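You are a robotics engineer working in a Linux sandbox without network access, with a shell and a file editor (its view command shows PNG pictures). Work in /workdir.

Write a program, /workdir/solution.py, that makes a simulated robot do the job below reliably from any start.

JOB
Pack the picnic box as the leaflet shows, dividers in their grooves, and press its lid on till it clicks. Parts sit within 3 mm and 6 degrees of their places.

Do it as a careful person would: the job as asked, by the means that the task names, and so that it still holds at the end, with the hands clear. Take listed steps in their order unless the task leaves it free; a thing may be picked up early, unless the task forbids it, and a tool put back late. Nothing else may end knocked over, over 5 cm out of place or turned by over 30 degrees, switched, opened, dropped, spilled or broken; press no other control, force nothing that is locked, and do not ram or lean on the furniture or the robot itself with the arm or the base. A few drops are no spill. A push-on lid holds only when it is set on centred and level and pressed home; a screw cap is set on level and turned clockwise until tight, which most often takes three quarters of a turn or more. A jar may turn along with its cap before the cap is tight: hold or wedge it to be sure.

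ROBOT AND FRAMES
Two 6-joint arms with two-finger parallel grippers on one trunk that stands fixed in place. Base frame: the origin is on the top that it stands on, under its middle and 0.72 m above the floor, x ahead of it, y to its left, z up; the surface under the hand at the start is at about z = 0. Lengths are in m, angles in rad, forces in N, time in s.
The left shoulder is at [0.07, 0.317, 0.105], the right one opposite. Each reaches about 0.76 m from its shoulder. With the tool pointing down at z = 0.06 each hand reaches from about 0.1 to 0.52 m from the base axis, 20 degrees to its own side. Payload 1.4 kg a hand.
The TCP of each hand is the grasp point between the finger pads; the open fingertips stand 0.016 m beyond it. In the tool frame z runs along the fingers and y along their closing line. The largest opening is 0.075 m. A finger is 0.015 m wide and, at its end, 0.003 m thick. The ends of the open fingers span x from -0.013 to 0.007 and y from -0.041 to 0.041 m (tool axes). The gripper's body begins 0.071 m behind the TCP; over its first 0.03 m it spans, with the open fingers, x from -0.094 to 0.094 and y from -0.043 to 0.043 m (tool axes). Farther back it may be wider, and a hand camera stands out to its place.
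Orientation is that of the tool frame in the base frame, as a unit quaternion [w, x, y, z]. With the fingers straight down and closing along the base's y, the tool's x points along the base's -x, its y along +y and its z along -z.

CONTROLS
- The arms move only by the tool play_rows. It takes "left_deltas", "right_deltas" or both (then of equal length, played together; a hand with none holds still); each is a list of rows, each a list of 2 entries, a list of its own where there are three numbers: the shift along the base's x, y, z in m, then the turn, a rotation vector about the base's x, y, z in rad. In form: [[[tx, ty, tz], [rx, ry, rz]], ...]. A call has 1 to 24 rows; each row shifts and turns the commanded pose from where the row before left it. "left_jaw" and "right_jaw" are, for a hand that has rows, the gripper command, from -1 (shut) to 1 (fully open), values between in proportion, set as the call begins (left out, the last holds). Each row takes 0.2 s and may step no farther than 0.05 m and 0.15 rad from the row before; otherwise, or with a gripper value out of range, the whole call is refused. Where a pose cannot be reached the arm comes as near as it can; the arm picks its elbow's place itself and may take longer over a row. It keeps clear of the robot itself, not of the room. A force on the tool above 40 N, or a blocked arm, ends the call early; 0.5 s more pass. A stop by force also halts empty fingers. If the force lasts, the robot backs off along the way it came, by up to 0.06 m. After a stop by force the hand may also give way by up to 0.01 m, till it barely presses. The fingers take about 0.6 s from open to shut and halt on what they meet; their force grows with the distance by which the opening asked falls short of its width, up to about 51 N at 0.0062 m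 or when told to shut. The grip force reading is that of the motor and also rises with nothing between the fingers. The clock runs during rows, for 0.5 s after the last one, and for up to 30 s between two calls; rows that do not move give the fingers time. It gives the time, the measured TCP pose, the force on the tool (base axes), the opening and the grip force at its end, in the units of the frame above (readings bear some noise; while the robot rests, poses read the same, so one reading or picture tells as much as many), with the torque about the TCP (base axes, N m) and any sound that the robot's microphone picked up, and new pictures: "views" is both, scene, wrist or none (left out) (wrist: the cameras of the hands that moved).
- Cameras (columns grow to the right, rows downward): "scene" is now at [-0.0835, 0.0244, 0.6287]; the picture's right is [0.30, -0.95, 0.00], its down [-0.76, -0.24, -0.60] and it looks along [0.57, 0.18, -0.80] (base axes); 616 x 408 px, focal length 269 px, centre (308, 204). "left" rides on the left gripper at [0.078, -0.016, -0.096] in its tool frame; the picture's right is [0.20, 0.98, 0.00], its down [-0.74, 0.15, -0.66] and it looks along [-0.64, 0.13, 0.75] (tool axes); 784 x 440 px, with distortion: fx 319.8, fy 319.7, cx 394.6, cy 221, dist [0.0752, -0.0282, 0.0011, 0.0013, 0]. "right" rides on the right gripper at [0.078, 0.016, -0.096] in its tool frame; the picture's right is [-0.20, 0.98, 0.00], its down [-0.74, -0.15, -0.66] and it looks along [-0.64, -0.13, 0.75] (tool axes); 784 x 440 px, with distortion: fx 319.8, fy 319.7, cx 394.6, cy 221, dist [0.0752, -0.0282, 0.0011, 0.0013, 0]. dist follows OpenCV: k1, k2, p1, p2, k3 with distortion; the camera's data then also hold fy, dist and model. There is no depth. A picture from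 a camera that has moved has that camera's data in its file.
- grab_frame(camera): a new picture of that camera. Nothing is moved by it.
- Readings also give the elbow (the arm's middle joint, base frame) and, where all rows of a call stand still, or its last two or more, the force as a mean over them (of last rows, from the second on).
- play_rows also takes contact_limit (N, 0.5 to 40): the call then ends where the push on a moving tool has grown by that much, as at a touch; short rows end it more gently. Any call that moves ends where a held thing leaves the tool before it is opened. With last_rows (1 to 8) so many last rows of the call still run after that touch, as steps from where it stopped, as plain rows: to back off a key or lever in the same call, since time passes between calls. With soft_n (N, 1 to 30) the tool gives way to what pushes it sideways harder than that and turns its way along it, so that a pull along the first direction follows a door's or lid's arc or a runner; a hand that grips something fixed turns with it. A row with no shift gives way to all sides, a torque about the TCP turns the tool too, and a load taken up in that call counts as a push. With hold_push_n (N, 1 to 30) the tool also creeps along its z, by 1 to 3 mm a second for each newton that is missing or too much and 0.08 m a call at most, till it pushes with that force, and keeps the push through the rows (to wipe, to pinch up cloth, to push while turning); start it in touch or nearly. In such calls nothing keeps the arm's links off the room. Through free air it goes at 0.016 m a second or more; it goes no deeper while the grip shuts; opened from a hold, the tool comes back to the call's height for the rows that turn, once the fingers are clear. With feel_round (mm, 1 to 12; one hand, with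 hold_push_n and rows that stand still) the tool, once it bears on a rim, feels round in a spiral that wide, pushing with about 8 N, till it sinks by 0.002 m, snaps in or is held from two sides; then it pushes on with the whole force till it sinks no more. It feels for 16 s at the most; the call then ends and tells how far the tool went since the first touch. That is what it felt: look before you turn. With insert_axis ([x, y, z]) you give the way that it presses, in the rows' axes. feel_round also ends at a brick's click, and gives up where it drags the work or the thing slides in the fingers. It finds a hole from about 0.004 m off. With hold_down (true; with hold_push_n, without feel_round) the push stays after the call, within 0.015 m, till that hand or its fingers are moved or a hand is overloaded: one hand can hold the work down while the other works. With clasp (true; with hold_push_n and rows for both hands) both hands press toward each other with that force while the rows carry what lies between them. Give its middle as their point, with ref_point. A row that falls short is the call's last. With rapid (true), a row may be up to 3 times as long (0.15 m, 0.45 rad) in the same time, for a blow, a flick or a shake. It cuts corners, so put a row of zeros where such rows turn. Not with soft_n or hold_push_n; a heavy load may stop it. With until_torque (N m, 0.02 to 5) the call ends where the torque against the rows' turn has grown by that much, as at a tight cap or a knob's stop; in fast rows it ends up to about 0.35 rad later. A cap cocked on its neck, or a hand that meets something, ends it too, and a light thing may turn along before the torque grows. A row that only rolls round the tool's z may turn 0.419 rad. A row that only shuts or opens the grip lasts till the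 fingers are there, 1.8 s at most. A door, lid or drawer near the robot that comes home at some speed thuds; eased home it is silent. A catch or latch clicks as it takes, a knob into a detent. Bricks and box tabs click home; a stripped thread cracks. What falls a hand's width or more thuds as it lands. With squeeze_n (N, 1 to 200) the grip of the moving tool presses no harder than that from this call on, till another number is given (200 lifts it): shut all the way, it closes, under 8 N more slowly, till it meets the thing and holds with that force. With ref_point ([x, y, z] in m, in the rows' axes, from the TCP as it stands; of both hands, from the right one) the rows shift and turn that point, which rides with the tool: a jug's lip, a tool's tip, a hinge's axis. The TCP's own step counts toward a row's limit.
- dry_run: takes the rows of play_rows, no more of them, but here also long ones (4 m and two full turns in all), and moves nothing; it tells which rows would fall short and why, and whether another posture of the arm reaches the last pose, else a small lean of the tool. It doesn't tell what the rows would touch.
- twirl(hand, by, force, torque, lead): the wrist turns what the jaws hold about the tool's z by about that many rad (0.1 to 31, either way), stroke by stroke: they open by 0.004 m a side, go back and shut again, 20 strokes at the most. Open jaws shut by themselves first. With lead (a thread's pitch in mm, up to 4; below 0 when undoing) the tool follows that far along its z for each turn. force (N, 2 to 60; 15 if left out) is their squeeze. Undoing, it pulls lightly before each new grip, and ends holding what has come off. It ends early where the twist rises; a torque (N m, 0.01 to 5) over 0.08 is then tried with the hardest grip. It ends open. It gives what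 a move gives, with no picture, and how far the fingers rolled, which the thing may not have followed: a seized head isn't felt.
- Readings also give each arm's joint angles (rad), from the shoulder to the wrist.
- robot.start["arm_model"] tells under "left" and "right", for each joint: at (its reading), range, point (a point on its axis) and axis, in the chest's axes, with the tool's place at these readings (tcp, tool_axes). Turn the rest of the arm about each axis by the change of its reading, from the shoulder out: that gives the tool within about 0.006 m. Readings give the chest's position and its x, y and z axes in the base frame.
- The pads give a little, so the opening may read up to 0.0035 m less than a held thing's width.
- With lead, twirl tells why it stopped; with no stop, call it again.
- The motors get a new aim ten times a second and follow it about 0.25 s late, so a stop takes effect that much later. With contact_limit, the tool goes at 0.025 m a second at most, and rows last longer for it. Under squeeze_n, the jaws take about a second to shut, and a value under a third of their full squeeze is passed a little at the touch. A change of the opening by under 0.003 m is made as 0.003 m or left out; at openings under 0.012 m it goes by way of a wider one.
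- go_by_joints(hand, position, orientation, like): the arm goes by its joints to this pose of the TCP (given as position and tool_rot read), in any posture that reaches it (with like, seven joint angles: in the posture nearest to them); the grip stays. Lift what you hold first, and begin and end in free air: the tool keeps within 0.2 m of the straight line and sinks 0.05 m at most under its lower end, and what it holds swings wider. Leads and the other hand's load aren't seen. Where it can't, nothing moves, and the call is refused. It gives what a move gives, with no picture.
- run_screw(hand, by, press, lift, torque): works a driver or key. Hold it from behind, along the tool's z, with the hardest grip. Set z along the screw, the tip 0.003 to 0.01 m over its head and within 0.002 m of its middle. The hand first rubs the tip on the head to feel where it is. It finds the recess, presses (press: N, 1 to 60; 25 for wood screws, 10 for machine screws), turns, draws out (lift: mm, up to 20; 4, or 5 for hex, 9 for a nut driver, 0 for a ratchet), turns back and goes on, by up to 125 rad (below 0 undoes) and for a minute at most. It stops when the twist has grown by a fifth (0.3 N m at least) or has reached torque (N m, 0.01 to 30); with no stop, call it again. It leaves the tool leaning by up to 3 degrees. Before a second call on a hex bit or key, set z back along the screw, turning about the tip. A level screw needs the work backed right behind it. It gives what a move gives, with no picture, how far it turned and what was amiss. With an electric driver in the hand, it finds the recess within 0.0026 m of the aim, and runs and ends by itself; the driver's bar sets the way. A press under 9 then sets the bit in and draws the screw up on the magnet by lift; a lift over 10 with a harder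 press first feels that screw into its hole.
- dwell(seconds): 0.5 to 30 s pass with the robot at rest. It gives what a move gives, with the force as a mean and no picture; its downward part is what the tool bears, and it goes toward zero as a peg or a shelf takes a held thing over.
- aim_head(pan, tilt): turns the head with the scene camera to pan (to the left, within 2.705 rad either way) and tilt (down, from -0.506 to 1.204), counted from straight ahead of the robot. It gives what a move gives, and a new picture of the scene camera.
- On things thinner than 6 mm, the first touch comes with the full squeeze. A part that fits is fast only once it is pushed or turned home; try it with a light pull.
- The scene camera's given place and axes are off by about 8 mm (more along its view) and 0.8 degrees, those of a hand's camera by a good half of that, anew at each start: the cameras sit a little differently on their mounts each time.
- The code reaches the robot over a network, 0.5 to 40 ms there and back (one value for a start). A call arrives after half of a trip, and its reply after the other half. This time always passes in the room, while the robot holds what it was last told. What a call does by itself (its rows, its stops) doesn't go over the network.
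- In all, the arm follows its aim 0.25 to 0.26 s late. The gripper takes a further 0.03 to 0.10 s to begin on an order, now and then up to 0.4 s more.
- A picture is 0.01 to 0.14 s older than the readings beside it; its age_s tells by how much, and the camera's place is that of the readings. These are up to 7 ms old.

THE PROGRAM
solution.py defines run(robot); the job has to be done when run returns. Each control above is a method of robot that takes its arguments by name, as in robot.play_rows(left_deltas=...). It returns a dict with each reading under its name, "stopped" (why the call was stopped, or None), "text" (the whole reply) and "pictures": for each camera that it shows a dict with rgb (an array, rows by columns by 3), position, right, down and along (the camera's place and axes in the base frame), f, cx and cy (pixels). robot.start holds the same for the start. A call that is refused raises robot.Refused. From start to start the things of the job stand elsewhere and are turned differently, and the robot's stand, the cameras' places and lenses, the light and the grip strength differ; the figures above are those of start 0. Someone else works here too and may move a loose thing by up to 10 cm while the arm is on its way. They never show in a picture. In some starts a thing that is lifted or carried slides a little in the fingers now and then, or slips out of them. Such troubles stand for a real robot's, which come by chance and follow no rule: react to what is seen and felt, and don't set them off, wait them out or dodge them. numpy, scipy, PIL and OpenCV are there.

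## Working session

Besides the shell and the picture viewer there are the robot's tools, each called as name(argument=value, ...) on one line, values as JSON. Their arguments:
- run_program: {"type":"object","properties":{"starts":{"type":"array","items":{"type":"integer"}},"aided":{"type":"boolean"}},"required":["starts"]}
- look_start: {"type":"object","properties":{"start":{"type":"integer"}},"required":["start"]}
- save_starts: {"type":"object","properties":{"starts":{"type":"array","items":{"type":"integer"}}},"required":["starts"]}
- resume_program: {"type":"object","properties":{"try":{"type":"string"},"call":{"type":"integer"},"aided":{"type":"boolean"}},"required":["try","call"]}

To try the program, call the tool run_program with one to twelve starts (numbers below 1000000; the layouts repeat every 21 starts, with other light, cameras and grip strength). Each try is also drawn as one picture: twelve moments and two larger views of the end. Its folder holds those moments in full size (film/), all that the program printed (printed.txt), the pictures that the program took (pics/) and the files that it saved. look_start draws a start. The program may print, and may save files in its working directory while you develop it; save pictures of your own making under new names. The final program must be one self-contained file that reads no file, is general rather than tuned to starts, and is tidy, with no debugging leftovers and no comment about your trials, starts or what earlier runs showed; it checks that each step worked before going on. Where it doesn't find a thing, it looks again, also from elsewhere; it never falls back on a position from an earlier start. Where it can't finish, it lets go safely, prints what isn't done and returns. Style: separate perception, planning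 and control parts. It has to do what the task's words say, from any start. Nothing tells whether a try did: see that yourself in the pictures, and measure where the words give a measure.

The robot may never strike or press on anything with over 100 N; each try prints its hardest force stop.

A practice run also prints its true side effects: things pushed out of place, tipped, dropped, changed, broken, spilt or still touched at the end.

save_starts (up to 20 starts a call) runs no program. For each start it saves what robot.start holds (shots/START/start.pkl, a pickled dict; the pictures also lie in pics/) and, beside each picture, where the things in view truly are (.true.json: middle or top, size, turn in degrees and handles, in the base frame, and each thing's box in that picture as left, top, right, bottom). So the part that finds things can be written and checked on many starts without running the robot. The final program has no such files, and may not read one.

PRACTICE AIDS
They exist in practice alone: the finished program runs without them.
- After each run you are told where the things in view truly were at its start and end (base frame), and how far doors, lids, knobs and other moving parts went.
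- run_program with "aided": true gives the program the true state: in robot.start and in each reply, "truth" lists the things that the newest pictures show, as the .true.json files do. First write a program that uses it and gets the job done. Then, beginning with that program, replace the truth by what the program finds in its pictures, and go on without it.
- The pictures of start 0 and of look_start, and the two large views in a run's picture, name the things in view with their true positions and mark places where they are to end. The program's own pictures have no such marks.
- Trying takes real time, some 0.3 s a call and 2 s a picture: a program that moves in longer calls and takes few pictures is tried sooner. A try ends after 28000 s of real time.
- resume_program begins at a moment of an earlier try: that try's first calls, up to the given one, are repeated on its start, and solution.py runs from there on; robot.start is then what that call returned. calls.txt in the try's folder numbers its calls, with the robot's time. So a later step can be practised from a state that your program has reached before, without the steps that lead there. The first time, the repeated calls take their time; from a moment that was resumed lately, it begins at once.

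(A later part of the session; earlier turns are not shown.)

```bash
cd /workdir; python3 - <<'E'
import json,pickle
sh={'fluted cup':'cup','omelette slice':'om','rice cake':'cake','sauce bottle':'bot','seaweed rice roll':'roll','snap lid':'lid','picnic box':'box','long divider':'LD','short divider':'SD','picnic lunch kit board':'board'}
for i in list(range(22))+[26,42]:
    t={}
    for c in ['scene','left','right']:
        for th in json.load(open(f'/workdir/shots/{i}/pics/000_{c}.true.json'))['things']:
            t[(th['name'],tuple(th['centre']))]=th
    d=pickle.load(open(f'shots/{i}/start.pkl','rb'))
    p=d['pictures']['scene']
    print(i,'L',d['left_position'],'R',d['right_position'],'head',d['head pan, tilt'],p['position'],p['f'],p['rgb'].shape,d['pictures']['left']['f'],d['pictures']['left']['rgb'].shape)
    s=''
    for k in sorted(t):
        th=t[k]
        if k[0] not in sh: continue
        c=th['centre']
        s+=f" {sh[k[0]]}({c[0]*1000:.0f},{c[1]*1000:.0f},{c[2]*1000:.0f}|{th['yaw']:.0f}"+(f" T{th['tilt']}" if th['tilt'] else '')+')'
    print('   ',s)
E
python3 -c "
import cv2,numpy as np
a=cv2.imread('shots/17/pics/000_scene.png')[55:180,205:375]
b=cv2.imread('shots/10/pics/000_scene.png')[50:175,260:430]
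c=cv2.imread('shots/5/pics/000_scene.png')[0:125,225:395]
cv2.imwrite('v/a.png',np.vstack([cv2.resize(x,None,fx=5,fy=5,interpolation=cv2.INTER_CUBIC) for x in (a,c)]))
"
```

```text
0 L [0.1584, 0.5396, 0.1321] R [0.2997, -0.2421, 0.1308] head [0.309, 0.927] [-0.0835  0.0244  0.6287] 269.0 (408, 616, 3) 319.8 (440, 784, 3)
     cup(293,407,11|-159) cup(466,401,17|26) LD(297,21,26|-135) om(155,-21,10|-142 T90) om(365,-4,19|5 T12) cake(87,117,22|-107) cake(226,321,16|-31) bot(186,83,26|171) roll(259,474,15|163) roll(475,709,15|137) roll(559,523,21|-31) roll(581,628,21|-61) SD(269,49,26|-135) lid(728,484,31|-54)
1 L [0.1584, 0.539, 0.1333] R [0.2997, -0.2419, 0.1308] head [0.419, 0.948] [-0.088   0.0321  0.627 ] 256.4 (408, 616, 3) 319.8 (440, 784, 3)
     cup(194,203,17|-78) cup(402,414,17|-162) LD(297,21,26|-135) om(114,19,15|149) om(179,10,21|-56) cake(38,128,16|38) bot(256,80,26|-147) roll(210,397,15|-78) roll(372,492,15|126) roll(544,695,15|108) roll(610,596,21|89) SD(269,49,26|-135) lid(654,463,31|-135)
2 L [0.1871, 0.6258, 0.1153] R [0.2995, -0.2418, 0.1306] head [0.536, 0.967] [-0.0933  0.0396  0.6255] 230.9 (408, 616, 3) 319.8 (440, 784, 3)
     cup(236,396,11|-152) cup(313,514,11|-128) LD(297,21,26|-135) om(174,91,21|-33) om(331,-28,20|7 T15) cake(66,87,18|-122 T20) cake(152,342,16|-76) bot(124,15,20|-61) roll(433,453,21|-159) roll(457,667,15|99) roll(508,548,21|129) roll(515,715,15|-158) SD(269,49,26|-135) lid(654,463,31|-135)
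3 L [0.1586, 0.5389, 0.1405] R [0.3005, -0.2415, 0.1307] head [0.429, 0.929] [-0.086   0.0338  0.6272] 268.7 (408, 616, 3) 319.8 (440, 784, 3)
     cup(268,282,17|139) cup(466,401,17|-24) LD(297,21,26|-135) om(218,71,21|-150) om(302,-90,10|130 T90) cake(92,132,22|64) cake(168,190,22|-139) bot(357,-22,20|137) roll(287,355,21|97) roll(355,545,15|-34) roll(525,668,15|-142) roll(622,701,18|-69 T11) SD(269,49,26|-135) lid(687,441,31|38)
4 L [0.1871, 0.626, 0.1133] R [0.2998, -0.2417, 0.1306] head [0.335, 1.011] [-0.0891  0.0246  0.6213] 253.0 (408, 616, 3) 319.8 (440, 784, 3)
     cup(243,391,11|67) cup(358,423,17|-167) LD(297,21,26|-135) om(260,168,21|-27) om(328,-32,20|-142 T15) cake(103,161,22|174) cake(165,349,16|100) bot(145,-15,10|130 T90) roll(266,481,15|-107) roll(471,632,15|173) roll(541,534,21|-135) roll(612,682,21|57) SD(269,49,26|-135) lid(704,487,31|144)
5 L [0.3967, 0.2976, 0.1319] R [0.3968, -0.2974, 0.1312] head [-0.045, 1.052] [-0.0886 -0.0033  0.6191] 270.1 (408, 616, 3) 319.8 (440, 784, 3)
     cup(92,73,11|175) cup(105,-114,11|-135) LD(445,-325,26|-90) om(315,-445,18|162 T10) om(331,-309,21|21) box(360,-102,19|-90) board(350,-30,9|-90) cake(214,-232,22|-10) cake(219,-304,22|-40) bot(498,-394,26|-116) roll(141,6,15|-156) roll(184,224,18|80 T12) roll(221,355,21|28) roll(255,210,21|-90) SD(405,-325,26|-90) lid(385,240,31|-90)
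6 L [0.1582, 0.5397, 0.1289] R [0.2999, -0.2419, 0.1306] head [0.637, 0.955] [-0.0969  0.0467  0.6265] 299.8 (408, 616, 3) 319.8 (440, 784, 3)
     cup(242,385,11|114) cup(456,414,17|22) LD(297,21,26|-135) om(152,4,19|-179 T13) om(242,171,21|-19) cake(136,78,22|153) cake(296,303,22|-9) bot(198,41,26|-72) roll(368,587,15|153) roll(535,620,19|166 T15) roll(541,534,21|-135) roll(569,740,15|125) SD(269,49,26|-135) lid(654,463,31|-135)
7 L [0.187, 0.6266, 0.1185] R [0.2996, -0.242, 0.1308] head [0.356, 0.908] [-0.0835  0.0284  0.6302] 245.3 (408, 616, 3) 319.8 (440, 784, 3)
     cup(105,150,17|77) cup(368,416,17|-28) LD(297,21,26|-135) om(249,102,21|78) om(352,11,21|-116) cake(164,375,16|145) cake(298,364,22|-118) bot(190,52,26|36) roll(480,596,15|-46) roll(498,464,21|176) roll(558,562,21|-145) roll(571,706,15|57) SD(269,49,26|-135) lid(684,481,31|-33)
8 L [0.1872, 0.6262, 0.121] R [0.3008, -0.2417, 0.1305] head [0.475, 0.953] [-0.0902  0.0359  0.6266] 318.3 (408, 616, 3) 319.8 (440, 784, 3)
     cup(253,308,17|43) cup(341,409,17|-72) LD(297,21,26|-135) om(310,-54,19|-68 T17) om(360,23,21|52) board(438,297,9|-135) cake(86,97,22|-142) bot(176,52,26|93) roll(426,442,21|161) roll(436,649,15|46) roll(604,694,18|-53 T13) roll(644,650,21|40) SD(269,49,26|-135) lid(721,489,31|42)
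9 L [0.1875, 0.626, 0.1135] R [0.2996, -0.2414, 0.1306] head [0.529, 0.949] [-0.092   0.0397  0.6268] 308.1 (408, 616, 3) 319.8 (440, 784, 3)
     cup(205,330,11|-27) cup(377,473,14|-139 T10) LD(297,21,26|-135) om(161,88,21|-157) om(367,-12,18|-126 T9) cake(74,55,14|-38 T99) cake(245,239,22|-75) bot(310,-79,10|-134 T90) roll(247,399,15|-179) roll(429,617,15|-178) roll(559,578,21|59) roll(617,641,21|11) SD(269,49,26|-135) lid(709,464,31|49)
10 L [0.3979, 0.2971, 0.1304] R [0.3998, -0.2975, 0.1307] head [0.066, 0.953] [-0.0816  0.0053  0.6266] 258.0 (408, 616, 3) 319.8 (440, 784, 3)
     cup(114,-12,11|-86) cup(152,-95,11|103) LD(445,-325,26|-90) om(301,-264,21|-52) om(315,-325,21|-90) box(360,-102,19|-90) board(350,-30,9|-90) cake(184,-192,16|41) cake(277,-420,22|-154) bot(373,-330,26|13) roll(208,358,21|-87) roll(229,207,21|67) roll(232,145,21|-179) roll(333,386,18|147 T12) SD(405,-325,26|-90) lid(385,240,31|-90)
11 L [0.1585, 0.5396, 0.1362] R [0.3011, -0.2416, 0.1303] head [0.452, 0.862] [-0.0842  0.0369  0.6339] 298.3 (408, 616, 3) 319.8 (440, 784, 3)
     cup(222,311,15|-35 T12) cup(257,483,11|107) LD(297,21,26|-135) om(180,9,21|158) om(222,148,21|73) cake(103,129,22|-136) cake(142,237,16|121) bot(239,64,26|7) roll(412,406,21|-139) roll(549,663,15|-79) roll(554,515,21|-37) roll(648,646,21|-109) SD(269,49,26|-135) lid(679,450,31|-123)
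12 L [0.1872, 0.6259, 0.1144] R [0.2996, -0.2417, 0.1307] head [0.527, 0.913] [-0.0897  0.0408  0.6298] 297.2 (408, 616, 3) 319.8 (440, 784, 3)
     cup(235,321,15|-43 T13) cup(346,565,11|-143) LD(297,21,26|-135) om(230,101,21|144) om(247,156,21|-135) cake(136,204,22|-133) cake(256,450,16|-76) bot(354,4,26|154) roll(448,449,21|-116) roll(499,567,21|49) roll(501,726,15|125) roll(644,653,21|-58) SD(269,49,26|-135) lid(712,465,31|131)
13 L [0.1585, 0.5397, 0.1345] R [0.3011, -0.2413, 0.1304] head [0.346, 0.997] [-0.0888  0.0256  0.6233] 288.2 (408, 616, 3) 319.8 (440, 784, 3)
     cup(225,436,11|5) cup(447,536,15|133 T12) LD(297,21,26|-135) om(114,27,18|140 T9) om(343,-33,18|180 T10) cake(128,247,14|43 T99) cake(252,296,22|130) bot(165,14,26|89) roll(337,477,15|-111) roll(442,680,15|-31) roll(495,637,15|53) roll(541,534,21|-135) SD(269,49,26|-135) lid(654,463,31|-135)
14 L [0.1583, 0.5391, 0.1297] R [0.2996, -0.2427, 0.1308] head [0.583, 0.904] [-0.0917  0.0451  0.6306] 282.2 (408, 616, 3) 319.8 (440, 784, 3)
     cup(261,346,15|-66 T13) cup(324,386,17|139) LD(297,21,26|-135) om(162,-1,19|73 T18) om(238,116,21|90) board(438,297,9|-135) cake(105,151,22|-165) cake(188,286,16|-16) bot(163,71,26|-135) roll(395,447,21|-108) roll(541,534,21|-135) roll(639,640,21|-82) SD(269,49,26|-135) lid(654,463,31|-135)
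15 L [0.1593, 0.5397, 0.1308] R [0.3001, -0.2422, 0.1304] head [0.407, 0.995] [-0.0905  0.03    0.6234] 284.1 (408, 616, 3) 319.8 (440, 784, 3)
     cup(97,172,17|29 T20) cup(361,430,17|-67) LD(297,21,26|-135) om(227,97,21|147) om(247,156,21|-135) cake(126,91,22|-48) cake(143,336,16|100) bot(198,23,26|-51) roll(405,485,20|-154 T19) roll(524,620,15|72) roll(541,534,21|-135) roll(662,654,19|165 T15) SD(269,49,26|-135) lid(654,463,31|-135)
16 L [0.1577, 0.5391, 0.1295] R [0.3005, -0.2421, 0.1305] head [0.45, 0.937] [-0.0883  0.0347  0.6279] 263.4 (408, 616, 3) 319.8 (440, 784, 3)
     cup(198,337,11|29) cup(262,496,11|84) LD(297,21,26|-135) om(240,82,21|-28) om(357,-35,10|-59 T90) cake(136,75,22|-172) cake(158,191,22|119) bot(175,38,26|83) roll(457,458,21|-137) roll(479,656,15|-109) roll(541,534,21|-135) roll(646,651,21|-86) SD(269,49,26|-135) lid(684,477,31|135)
17 L [0.3982, 0.2973, 0.1321] R [0.398, -0.2976, 0.131] head [-0.098, 0.937] [-0.0807 -0.0078  0.6279] 275.3 (408, 616, 3) 319.8 (440, 784, 3)
     cup(109,28,11|128) cup(257,-263,17|-84) LD(445,-325,26|-90) om(313,-458,15|91) om(315,-265,21|-90) box(360,-102,19|-90) board(350,-30,9|-90) cake(161,-260,16|-130) cake(249,-382,22|-164) bot(337,-366,26|145) roll(139,209,15|-65) roll(232,150,21|53) roll(270,362,21|54) SD(405,-325,26|-90) lid(385,240,31|-90)
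18 L [0.1875, 0.6262, 0.1184] R [0.3004, -0.2421, 0.1305] head [0.524, 0.988] [-0.094   0.038   0.6238] 244.2 (408, 616, 3) 319.8 (440, 784, 3)
     cup(248,378,11|148) cup(389,434,17|-118) LD(297,21,26|-135) om(108,22,15|80) om(257,104,21|-3) cake(129,163,22|137) cake(192,443,16|-87) bot(163,71,26|-135) roll(356,593,15|151) roll(438,725,15|77) roll(559,530,21|-16) roll(670,650,18|-149 T13) SD(269,49,26|-135) lid(654,463,31|-135)
19 L [0.1581, 0.5399, 0.1325] R [0.2993, -0.242, 0.1307] head [0.59, 0.836] [-0.0885  0.0478  0.6363] 243.8 (408, 616, 3) 319.8 (440, 784, 3)
     cup(137,248,11|60) cup(236,512,11|53) LD(297,21,26|-135) om(262,132,21|22) om(338,-8,21|112) cake(161,346,16|174) cake(242,385,16|-122) bot(177,42,26|-38) roll(315,432,15|137) roll(452,650,15|-83) roll(526,544,21|51) roll(656,658,19|125 T16) SD(269,49,26|-135) lid(741,490,30|142 T3)
20 L [0.158, 0.5391, 0.1317] R [0.3002, -0.242, 0.1306] head [0.717, 0.932] [-0.0997  0.0526  0.6283] 246.2 (408, 616, 3) 319.8 (440, 784, 3)
     cup(240,415,11|-109) cup(360,405,17|73) LD(297,21,26|-135) om(116,13,15|-155) om(339,-41,15|-25) cake(132,191,22|-74) cake(259,192,22|34) bot(189,32,26|-52) roll(330,548,15|-58) roll(495,583,19|-26 T13) roll(544,550,21|136) roll(735,595,15|48) SD(269,49,26|-135) lid(654,463,31|-135)
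21 L [0.1583, 0.5396, 0.1319] R [0.2994, -0.242, 0.1308] head [0.733, 1.011] [-0.1045  0.0499  0.6221] 229.5 (408, 616, 3) 319.8 (440, 784, 3)
     cup(293,407,11|-159) cup(466,401,17|26) LD(297,21,26|-135) om(155,-21,10|-142 T90) om(365,-4,19|5 T12) cake(87,117,22|-107) cake(226,321,16|-31) bot(186,83,26|171) roll(259,474,15|163) roll(475,709,15|137) roll(559,523,21|-31) roll(581,628,21|-61) SD(269,49,26|-135) lid(728,484,31|-54)
26 L [0.3969, 0.2974, 0.1324] R [0.3969, -0.2972, 0.1312] head [-0.068, 0.993] [-0.0844 -0.0052  0.6235] 266.7 (408, 616, 3) 319.8 (440, 784, 3)
     cup(92,73,11|175) cup(105,-114,11|-135) LD(445,-325,26|-90) om(315,-445,18|162 T10) om(331,-309,21|21) box(360,-102,19|-90) board(350,-30,9|-90) cake(214,-232,22|-10) cake(219,-304,22|-40) bot(498,-394,26|-116) roll(141,6,15|-156) roll(184,224,18|80 T12) roll(221,355,21|28) roll(255,210,21|-90) SD(405,-325,26|-90) lid(385,240,31|-90)
42 L [0.1583, 0.5396, 0.1318] R [0.2995, -0.2419, 0.1306] head [0.298, 0.88] [-0.0803  0.0245  0.6326] 251.0 (408, 616, 3) 319.8 (440, 784, 3)
     cup(293,407,11|-159) cup(466,401,17|26) LD(297,21,26|-135) om(155,-21,10|-142 T90) om(365,-4,19|5 T12) cake(87,117,22|-107) cake(226,321,16|-31) bot(186,83,26|171) roll(259,474,15|163) roll(475,709,15|137) roll(559,523,21|-31) roll(581,628,21|-61) SD(269,49,26|-135) lid(728,484,31|-54)
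```

View /workdir/v/a.png

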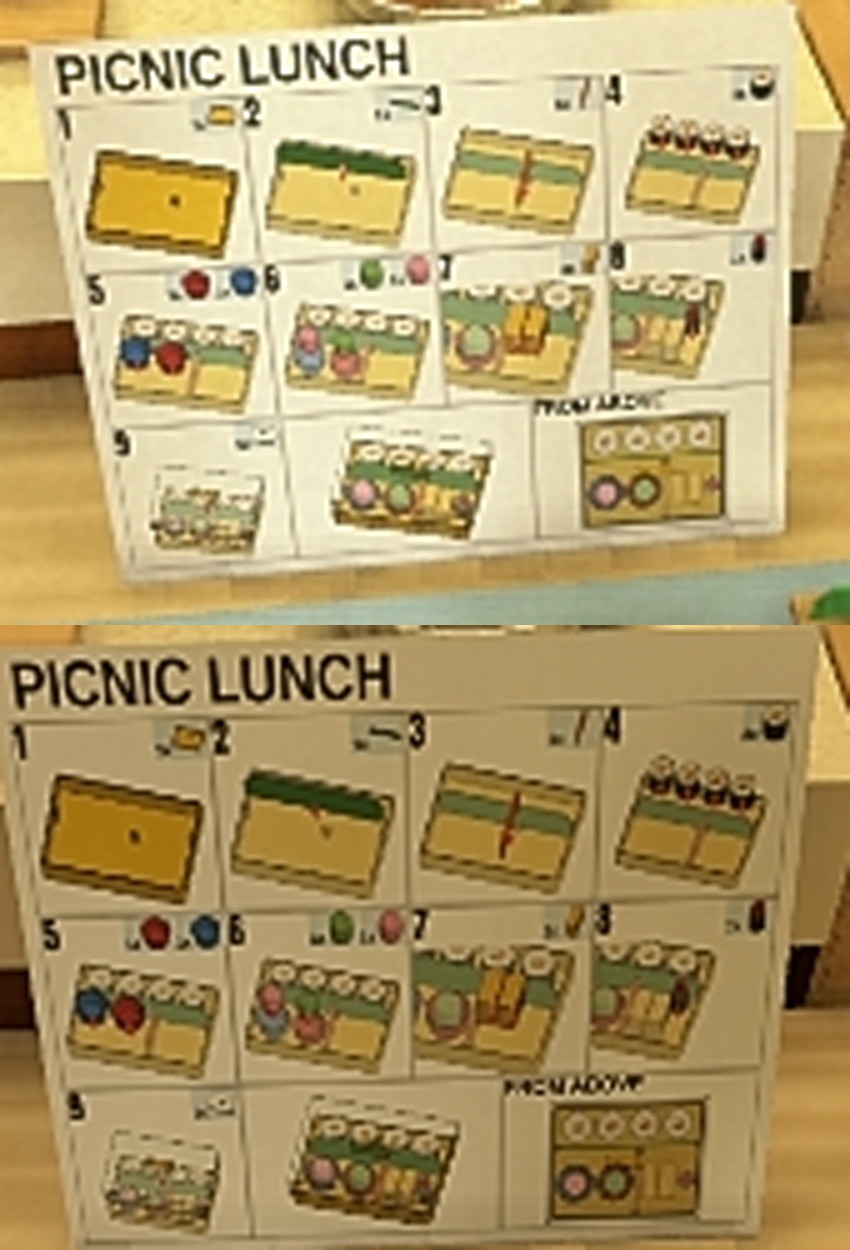

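```bash
cd /workdir; cat > solution.py <<'E'
import numpy as np, os, sys, time, pickle
from scipy.spatial.transform import Rotation as Rot
def q2R(q): return Rot.from_quat([q[1],q[2],q[3],q[0]]).as_matrix()
DOWN=np.diag([-1.,1,-1])
def Rz(a): return Rot.from_euler('z',a,degrees=True).as_matrix()
def Ry(a): return Rot.from_euler('y',a,degrees=True).as_matrix()
def run(robot):
    print(os.getcwd(), sys.version, os.cpu_count(), os.path.exists('/workdir/shots'))
    s=robot.start
    print([k for k in dir(robot) if not k.startswith('_')])
    cmd={h:[np.array(s[h+'_position']),q2R(s[h+'_tool_rot'])] for h in('left','right')}
    log=[]
    def go(h,p,R,views='wrist',**kw):
        p=np.array(p,float)
        d=p-cmd[h][0]; w=Rot.from_matrix(R@cmd[h][1].T).as_rotvec()
        n=int(max(1,np.ceil(np.linalg.norm(d)/0.03),np.ceil(np.linalg.norm(w)/0.12)))
        rows=[[list(d/n),list(w/n)]]*n+[[[0,0,0],[0,0,0]]]*2
        t=time.time()
        r=robot.play_rows(**{h+'_deltas':rows},views=views,**kw)
        cmd[h]=[p,R]
        e=Rot.from_matrix(q2R(r[h+'_tool_rot'])@R.T).as_rotvec()
        print(h,p,'err',np.round((np.array(r[h+'_position'])-p)*1000,1),np.round(np.degrees(e),2),r['stopped'],r['clock'],r[h+'_wrist_force'],round(time.time()-t,2))
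        log.append(r)
        return r
    r=go('right',[0.36,-0.25,0.2],DOWN)
    print(r['text']); print({k:v for k,v in r.items() if k not in('text','pictures')})
    d=robot.dry_run(right_deltas=[[[0.3,0,0],[0,0,0]]]); print(d)
    go('right',[0.36,-0.10,0.16],DOWN,views='both')
    go('right',[0.38,-0.10,0.10],DOWN)
    go('right',[0.38,-0.10,0.06],DOWN)
    go('right',[0.38,-0.10,0.06],DOWN,right_jaw=-1)
    go('right',[0.38,-0.10,0.06],DOWN,right_jaw=0)
    go('right',[0.38,-0.10,0.08],Rz(60)@DOWN,right_jaw=1)
    go('right',[0.38,-0.10,0.08],Rz(90)@DOWN,right_jaw=1)
    go('right',[0.40,-0.10,0.14],Ry(-30)@DOWN,right_jaw=1)
    go('right',[0.44,-0.10,0.10],Ry(-40)@DOWN,right_jaw=1)
    go('right',[0.44,-0.04,0.16],Ry(-40)@DOWN,right_jaw=1)
    go('right',[0.40,-0.32,0.12],DOWN,right_jaw=1)
    go('right',[0.42,-0.32,0.075],DOWN,right_jaw=1)
    go('right',[0.30,-0.32,0.10],DOWN,right_jaw=1)
    go('left',[0.40,0.24,0.10],DOWN)
    go('left',[0.25,0.24,0.08],DOWN)
    go('left',[0.16,0.10,0.10],Rz(-45)@DOWN)
    pickle.dump(log,open('log.pkl','wb'))
E
```

```text
(no output)
```

run_program(starts=[5], aided=true)

```text
start 5: the program ran to its end; ended at 32 s after 18 calls; force stops 0; side effects: none; picture: runs/004_start5/film.png
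truly, at the start (base frame, m): seaweed rice roll middle [0.221, 0.355, 0.021], turned 28.0 degrees; long divider middle [0.445, -0.325, 0.026], turned -90.0 degrees; short divider middle [0.405, -0.325, 0.026], turned -90.0 degrees; sauce bottle middle [0.498, -0.394, 0.026], turned -116.0 degrees; seaweed rice roll middle [0.184, 0.224, 0.018], turned 80.0 degrees; seaweed rice roll middle [0.255, 0.21, 0.021], turned -90.0 degrees; seaweed rice roll middle [0.141, 0.006, 0.015], turned -156.0 degrees; fluted cup middle [0.092, 0.073, 0.011], turned 175.0 degrees; rice cake middle [0.214, -0.232, 0.022], turned -10.0 degrees; fluted cup middle [0.105, -0.114, 0.011], turned -135.0 degrees; rice cake middle [0.219, -0.304, 0.022], turned -40.0 degrees; omelette slice middle [0.331, -0.309, 0.021], turned 21.0 degrees; omelette slice middle [0.315, -0.445, 0.018], turned 162.0 degrees; snap lid middle [0.385, 0.24, 0.031], turned -90.0 degrees; picnic box middle [0.36, -0.102, 0.019], turned -90.0 degrees; picnic lunch kit board middle [0.35, -0.03, 0.009], turned -90.0 degrees
truly, at the end (base frame, m): seaweed rice roll middle [0.217, 0.361, 0.021], turned 25.0 degrees; long divider middle [0.399, -0.331, 0.026], turned -94.0 degrees; short divider middle [0.354, -0.329, 0.029], turned -94.0 degrees; sauce bottle middle [0.481, -0.411, 0.011], turned -96.0 degrees; seaweed rice roll middle [0.179, 0.227, 0.019], turned 82.0 degrees; seaweed rice roll middle [0.242, 0.214, 0.021], turned -94.0 degrees; seaweed rice roll middle [0.141, 0.006, 0.015], turned -156.0 degrees; fluted cup middle [0.092, 0.073, 0.011], turned 175.0 degrees; rice cake middle [0.175, -0.225, 0.022], turned -13.0 degrees; fluted cup middle [0.105, -0.114, 0.011], turned -135.0 degrees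; rice cake middle [0.176, -0.297, 0.022], turned -43.0 degrees; omelette slice middle [0.288, -0.308, 0.021], turned 18.0 degrees; omelette slice middle [0.286, -0.448, 0.018], turned -140.0 degrees; snap lid middle [0.374, 0.236, 0.031], turned -94.0 degrees; picnic box middle [0.344, -0.109, 0.019], turned -88.0 degrees; picnic lunch kit board middle [0.322, -0.031, 0.009], turned -94.0 degrees
0.023]}, {'name': 'rice cake', 'centre': [0.219, -0.304, 0.022], 'size': [0.03, 0.03, 0.031], 'yaw': -40.0, 'tilt': 0, 'foot_top_z': [0.006, 0.037]}, {'name': 'omelette slice', 'centre': [0.331, -0.309, 0.021], 'size': [0.019, 0.042, 0.029], 'yaw': 21.0, 'tilt': 0, 'foot_top_z': [0.006, 0.035]}, {'name': 'omelette slice', 'centre': [0.315, -0.445, 0.018], 'size': [0.019, 0.042, 0.029], 'yaw': 162.0, 'tilt': 10, 'foot_top_z': [0.0, 0.036]}, {'name': 'snap lid', 'centre': [0.385, 0.24, 0.031], 'size': [0.197, 0.145, 0.049], 'yaw': -90.0, 'tilt': 0, 'foot_top_z': [0.006, 0.055]}, {'name': 'picnic box', 'centre': [0.36, -0.102, 0.019], 'size': [0.19, 0.138, 0.026], 'yaw': -90.0, 'tilt': 0, 'foot_top_z': [0.006, 0.032]}, {'name': 'picnic lunch kit board', 'centre': [0.35, -0.03, 0.009], 'size': [0.8, 0.3, 0.018], 'yaw': -90.0, 'tilt': 0, 'foot_top_z': [0.0, 0.018]}], 'pictures': {}}
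right [ 0.36 -0.1   0.16] err [ 19.1 -27.9 -40. ] [0.46 0.23 0.23] None 3.2 [-1.5, -1.0, -0.5] 3.98
right [ 0.38 -0.1   0.1 ] err [ 21.1 -26.2 -40.7] [ 0.57  0.   -0.34] None 4.8 [-0.6, 0.8, 0.3] 2.99
right [ 0.38 -0.1   0.06] err [ 21.2 -26.2 -33.9] [ 0.57 -0.11 -0.34] None 6.1 [3.0, 3.3, 10.7] 3.21
right [ 0.38 -0.1   0.06] err [ 20.8 -28.1 -34.1] [-0.11  0.11 -0.23] None 7.7 [1.7, -0.8, 9.6] 4.15
right [ 0.38 -0.1   0.06] err [ 22.  -22.2 -34. ] [ 1.26  0.11 -0.46] None 9.0 [1.1, 1.2, 8.2] 3.39
right [ 0.38 -0.1   0.08] err [ 19.6 -28.  -40.9] [-0.33  0.34 -0.67] None 11.7 [1.7, 0.2, 0.7] 6.63
right [ 0.38 -0.1   0.08] err [ 19.3 -29.7 -42.1] [-0.57  0.73 -0.81] None 13.7 [2.6, 0.8, -0.4] 5.05
right [ 0.4  -0.1   0.14] err [ 20.8 -28.  -42.2] [-0.06  0.2   0.22] None 17.4 [1.1, 0.5, 0.7] 5.95
right [ 0.44 -0.1   0.1 ] err [ 18.6 -27.2 -44. ] [ 0.4   0.23 -0.1 ] None 18.7 [0.4, 0.1, 0.8] 2.58
right [ 0.44 -0.04  0.16] err [ 21.1 -27.2 -39.5] [ 0.35 -0.24  0.37] None 20.3 [-0.4, -1.1, -0.5] 2.99
right [ 0.4  -0.32  0.12] err [ 20.7 -26.1 -38.7] [-0.23 -0.34 -0.69] None 23.2 [-2.1, 0.7, -0.7] 3.84
right [ 0.42  -0.32   0.075] err [ 12.8 -27.4 -28.9] [ 0.    1.15 -0.46] None 24.5 [-2.1, -0.3, 14.0] 3.35
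right [ 0.3  -0.32  0.1 ] err [ 56.9 -31.  -45.7] [-1.15 -8.03 -1.61] None 26.5 [7.5, -1.8, -1.6] 5.57
left [0.4  0.24 0.1 ] err [ 0.6 -0.9  0.6] [-0.11 -0.23 -0.23] None 28.0 [-0.7, 0.5, 0.3] 4.78
left [0.25 0.24 0.08] err [-0.1  0.1  0.6] [-0.11  0.   -0.23] None 30.2 [1.5, 0.3, 0.7] 5.78
left [0.16 0.1  0.1 ] err [-0.7  0.3  1. ] [-0.34 -0.23  0.18] None 32.5 [0.3, -0.3, 0.2] 5.87
```

```bash
cd /workdir; ls runs/004_start5 runs/004_start5/*/ | head -100; cut -c1-1500 runs/004_start5/printed.txt | head -40; cat runs/004_start5/calls.txt | cut -c1-300
```

```text
runs/004_start5:
calls.txt
film
film.png
log.pkl
pics
printed.txt
solution.py

runs/004_start5/film/:
00_0s.png
01_3s.png
02_3s.png
03_9s.png
04_9s.png
05_17s.png
06_17s.png
07_23s.png
08_23s.png
09_30s.png
10_30s.png
11_32s.png

runs/004_start5/pics/:
000_left.json
000_left.png
000_right.json
000_right.png
000_scene.json
000_scene.png
001_right.json
001_right.png
003_right.json
003_right.png
003_scene.json
003_scene.png
004_right.json
004_right.png
005_right.json
005_right.png
006_right.json
006_right.png
007_right.json
007_right.png
009_right.json
009_right.png
010_right.json
010_right.png
011_right.json
011_right.png
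013_right.json
013_right.png
014_right.json
014_right.png
015_right.json
015_right.png
017_right.json
017_right.png
018_right.json
018_right.png
019_left.json
019_left.png
020_left.json
020_left.png
022_left.json
022_left.png
/workdir/runs/004_start5 3.13.15 (main, Aug  5 2026, 12:25:43) [GCC 15.3.0] 2 True
['Refused', 'start']
right [ 0.36 -0.25  0.2 ] err [ 22.1 -26.9 -41.1] [0.34 0.   0.  ] None 1.1 [3.8, 0.3, 0.0] 2.61
clock: 1.1
left_position: [0.3966, 0.2975, 0.1319]
left_tool_rot: [-0.003, -0.002, 1.0, -0.002]
left_wrist_force: [0.9, -0.2, -0.1]
left_wrist_torque: [0.05, -0.02, -0.02]
left_grip_width: 0.0751
left_gripper_force: 0.1
left_joint angles: [0.005, 0.435, 0.0, 1.267, 1.445, 1.567, 0.009]
left_elbow: [0.191, 0.2989, 0.3451]
right_position: [0.3821, -0.2769, 0.1589]
right_tool_rot: [0.0, 0.0, 1.0, 0.003]
right_wrist_force: [3.8, 0.3, 0.0]
right_wrist_torque: [0.0, 0.02, -0.01]
right_grip_width: 0.0751
right_gripper_force: 0.0
right_joint angles: [0.061, 0.386, 0.0, 1.227, 1.529, 1.566, 0.059]
right_elbow: [0.179, -0.2929, 0.3498]
right hand out of reach, approached as far as the arm can: row 2 (row 2: joint 4 at its end (1 is at the shoulder); short by 0.008 m and 0.0 rad)
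right joints allow a turn about the tool's z of: [2.094, -2.094]
chest position: [-0.0001, 0.0002, 0.105]
chest axes: [[1.0, 0.0, 0.0], [0.0, 1.0, 0.0], [0.0, 0.0, 1.0]]
head pan, tilt: [-0.045, 1.052]
{'stopped': None, 'clock': 1.1, 'left_position': [0.3966, 0.2975, 0.1319], 'left_tool_rot': [-0.003, -0.002, 1.0, -0.002], 'left_wrist_force': [0.9, -0.2, -0.1], 'left_wrist_torque': [0.05, -0.02, -0.02], 'left_grip_width': 0.0751, 'left_gripper_force': 0.1, 'left_joint angles': [0.005, 0.435, 0.0, 1.267, 1.445, 1.567, 0.009], 'left_elbow': [0.191, 0.2989, 0.3451], 'right_position': [0.3821, -0.2769, 0.1589], 'right_tool_rot': [0.0, 0.0, 1.0, 0.003], 'right_wrist_force': [3.8, 0.3, 0.0], 'right_wrist_torque': [0.0, 0.02, -0.01], 'right_grip_width': 0.0751, 'right_gripper_force': 0.0, 'right_joint angles': [0.061, 0.386, 0.0, 1.227, 1.529, 1.566, 0.059], 'right_elbow': [0.179, -0.2929, 0.3498], 'right hand out of reach, approached as far as the arm can': 'row 2 (row 2: joint 4 at its end (1 is at the shoulder); short by 0.008 m and 0.0 rad)', "right joints allow a turn about the tool's z of": [2.094, -2.094], 'chest position': [-0.0001, 0.0002, 0.105], 'chest axes': [[1.0, 0.0, 0.0], [0.0, 1.0, 0.0], [0.0, 0.0, 1.0]], 'head pan, tilt': [-0.045, 1.052], 'truth': [{'name': 'seaweed rice roll', 'centre': [0.221, 0.355, 0.021], 'size': [0.036, 0.036, 0.03], 'yaw': 28.0, 'tilt': 0, 'foot_top_z': [0.006, 0.036]}, {'name': 'long divider', 'centre': [0.445, -0.325, 0.026], 'size': [0.183, 0.003, 0.034], 'yaw': -90.0, 'tilt': 0, 'foot_top_z': [0.009, 0.043]}, {'name': 'short divider', 'centre': [0.405, -0.325, 0.026], 'size': [0.082, 0.003, 0.034], 'yaw': -90.0, 'tilt': 0, 'foot_top_z'
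{'stopped': None, 'text': 'right hand would fall short: row 1 (row 1: joint 4 at its end (1 is at the shoulder); short by 0.294 m and 0.0 rad; no clear posture reaches the last pose from here)', 'right hand would fall short': 'row 1 (row 1: joint 4 at its end (1 is at the shoulder); short by 0.294 m and 0.0 rad; no clear posture reaches the last pose from here)', 'truth': [{'name': 'seaweed rice roll', 'centre': [0.221, 0.355, 0.021], 'size': [0.036, 0.036, 0.03], 'yaw': 28.0, 'tilt': 0, 'foot_top_z': [0.006, 0.036]}, {'name': 'long divider', 'centre': [0.445, -0.325, 0.026], 'size': [0.183, 0.003, 0.034], 'yaw': -90.0, 'tilt': 0, 'foot_top_z': [0.009, 0.043]}, {'name': 'short divider', 'centre': [0.405, -0.325, 0.026], 'size': [0.082, 0.003, 0.034], 'yaw': -90.0, 'tilt': 0, 'foot_top_z': [0.009, 0.043]}, {'name': 'sauce bottle', 'centre': [0.498, -0.394, 0.026], 'size': [0.021, 0.021, 0.039], 'yaw': -116.0, 'tilt': 0, 'foot_top_z': [0.006, 0.045]}, {'name': 'seaweed rice roll', 'centre': [0.184, 0.224, 0.018], 'size': [0.036, 0.036, 0.03], 'yaw': 80.0, 'tilt': 12, 'foot_top_z': [-0.001, 0.037]}, {'name': 'seaweed rice roll', 'centre': [0.255, 0.21, 0.021], 'size': [0.036, 0.036, 0.03], 'yaw': -90.0, 'tilt': 0, 'foot_top_z': [0.006, 0.036]}, {'name': 'seaweed rice roll', 'centre': [0.141, 0.006, 0.015], 'size': [0.036, 0.036, 0.03], 'yaw': -156.0, 'tilt': 0, 'foot_top_z': [0.0, 0.03]}, {'name': 'fluted cup', 'centre': [0.092, 0.073, 0.011], 'size': [0.047, 0.045, 0.023], 'yaw
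right [ 0.36 -0.1   0.16] err [ 19.1 -27.9 -40. ] [0.46 0.23 0.23] None 3.2 [-1.5, -1.0, -0.5] 3.98
right [ 0.38 -0.1   0.1 ] err [ 21.1 -26.2 -40.7] [ 0.57  0.   -0.34] None 4.8 [-0.6, 0.8, 0.3] 2.99
right [ 0.38 -0.1   0.06] err [ 21.2 -26.2 -33.9] [ 0.57 -0.11 -0.34] None 6.1 [3.0, 3.3, 10.7] 3.21
right [ 0.38 -0.1   0.06] err [ 20.8 -28.1 -34.1] [-0.11  0.11 -0.23] None 7.7 [1.7, -0.8, 9.6] 4.15
right [ 0.38 -0.1   0.06] err [ 22.  -22.2 -34. ] [ 1.26  0.11 -0.46] None 9.0 [1.1, 1.2, 8.2] 3.39
right [ 0.38 -0.1   0.08] err [ 19.6 -28.  -40.9] [-0.33  0.34 -0.67] None 11.7 [1.7, 0.2, 0.7] 6.63
right [ 0.38 -0.1   0.08] err [ 19.3 -29.7 -42.1] [-0.57  0.73 -0.81] None 13.7 [2.6, 0.8, -0.4] 5.05
right [ 0.4  -0.1   0.14] err [ 20.8 -28.  -42.2] [-0.06  0.2   0.22] None 17.4 [1.1, 0.5, 0.7] 5.95
right [ 0.44 -0.1   0.1 ] err [ 18.6 -27.2 -44. ] [ 0.4   0.23 -0.1 ] None 18.7 [0.4, 0.1, 0.8] 2.58
right [ 0.44 -0.04  0.16] err [ 21.1 -27.2 -39.5] [ 0.35 -0.24  0.37] None 20.3 [-0.4, -1.1, -0.5] 2.99
right [ 0.4  -0.32  0.12] err [ 20.7 -26.1 -38.7] [-0.23 -0.34 -0.69] None 23.2 [-2.1, 0.7, -0.7] 3.84
right [ 0.42  -0.32   0.075] err [ 12.8 -27.4 -28.9] [ 0.    1.15 -0.46] None 24.5 [-2.1, -0.3, 14.0] 3.35
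right [ 0.3  -0.32  0.1 ] err [ 56.9 -31.  -45.7] [-1.15 -8.03 -1.61] None 26.5 [7.5, -1.8, -1.6] 5.57
1 1.1 s play_rows
2 1.1 s dry_run
3 3.2 s play_rows
4 4.8 s play_rows
5 6.1 s play_rows
6 7.7 s play_rows
7 9.0 s play_rows
8 11.7 s play_rows
9 13.7 s play_rows
10 17.4 s play_rows
11 18.7 s play_rows
12 20.3 s play_rows
13 23.2 s play_rows
14 24.5 s play_rows
15 26.5 s play_rows
16 28.0 s play_rows
17 30.2 s play_rows
18 32.5 s play_rows
```

View /workdir/runs/004_start5/film.png

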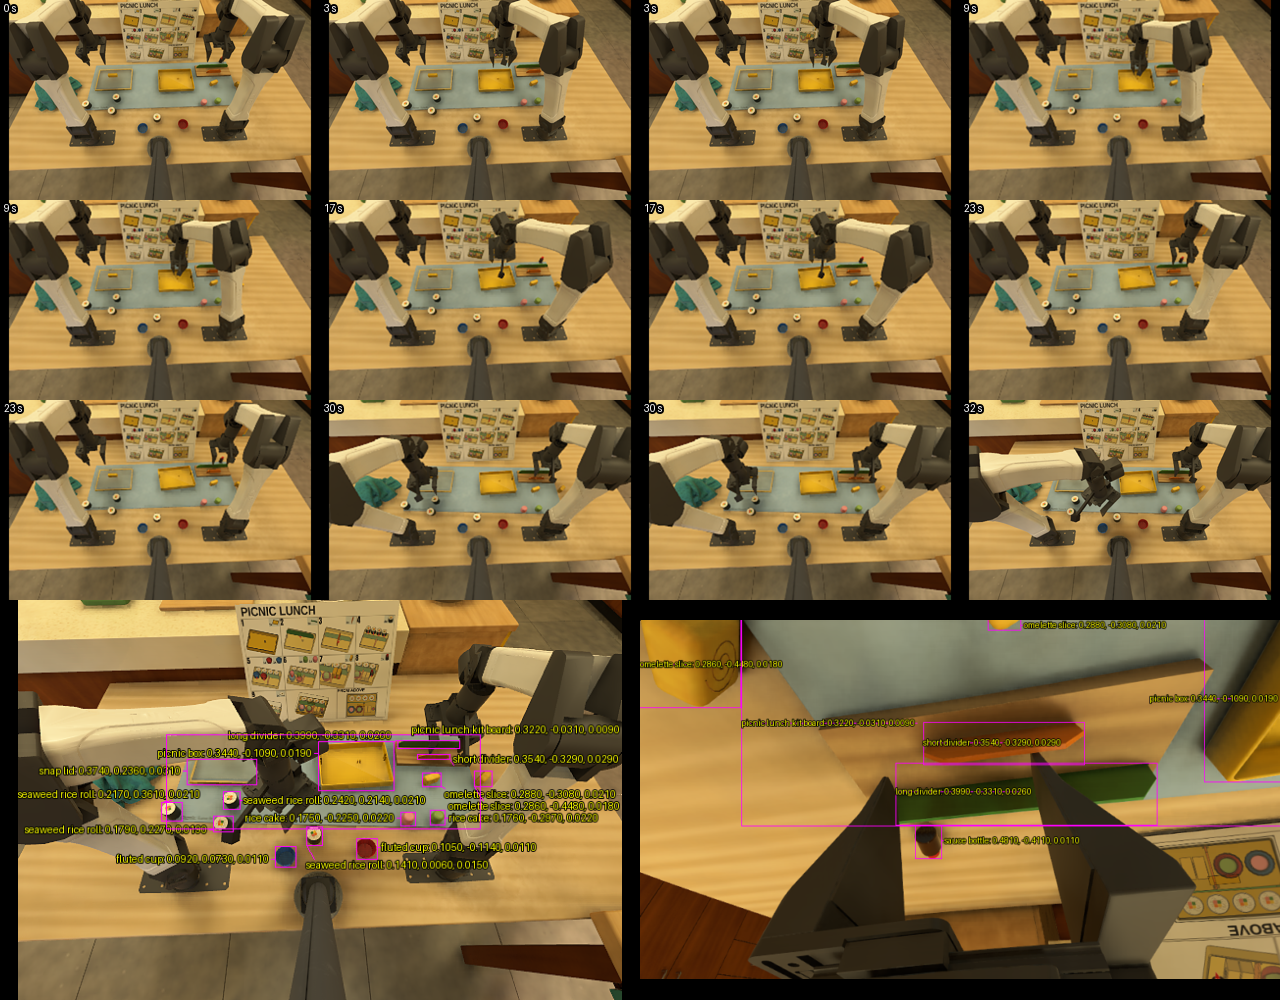

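```bash
cd /workdir; cat > mont.py <<'E'
import cv2,sys,numpy as np
def mont(files,out,cols=2,scale=1.0,rot=True,labels=None):
    ims=[]
    for i,f in enumerate(files):
        im=cv2.imread(f) if isinstance(f,str) else f.copy()
        if rot and im.shape[1]==784: im=cv2.rotate(im,cv2.ROTATE_180)
        im=cv2.resize(im,None,fx=scale,fy=scale,interpolation=cv2.INTER_CUBIC if scale>1 else cv2.INTER_AREA)
        lab=labels[i] if labels else (f.split('/')[-1] if isinstance(f,str) else str(i))
        cv2.putText(im,lab,(4,14),cv2.FONT_HERSHEY_SIMPLEX,0.5,(255,255,255),1)
        ims.append(im)
    H=max(i.shape[0] for i in ims);W=max(i.shape[1] for i in ims)
    ims=[cv2.copyMakeBorder(i,0,H-i.shape[0],0,W-i.shape[1],cv2.BORDER_CONSTANT) for i in ims]
    while len(ims)%cols: ims.append(np.zeros_like(ims[0]))
    cv2.imwrite(out,np.vstack([np.hstack(ims[r:r+cols]) for r in range(0,len(ims),cols)]))
if __name__=='__main__':
    mont(sys.argv[4:],sys.argv[1],int(sys.argv[2]),float(sys.argv[3]))
E
P=runs/004_start5/pics; python3 mont.py v/a.png 2 1 $P/003_right.png $P/004_right.png $P/006_right.png $P/010_right.png $P/011_right.png $P/013_right.png $P/019_left.png $P/022_left.png
```

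```text
(no output)
```

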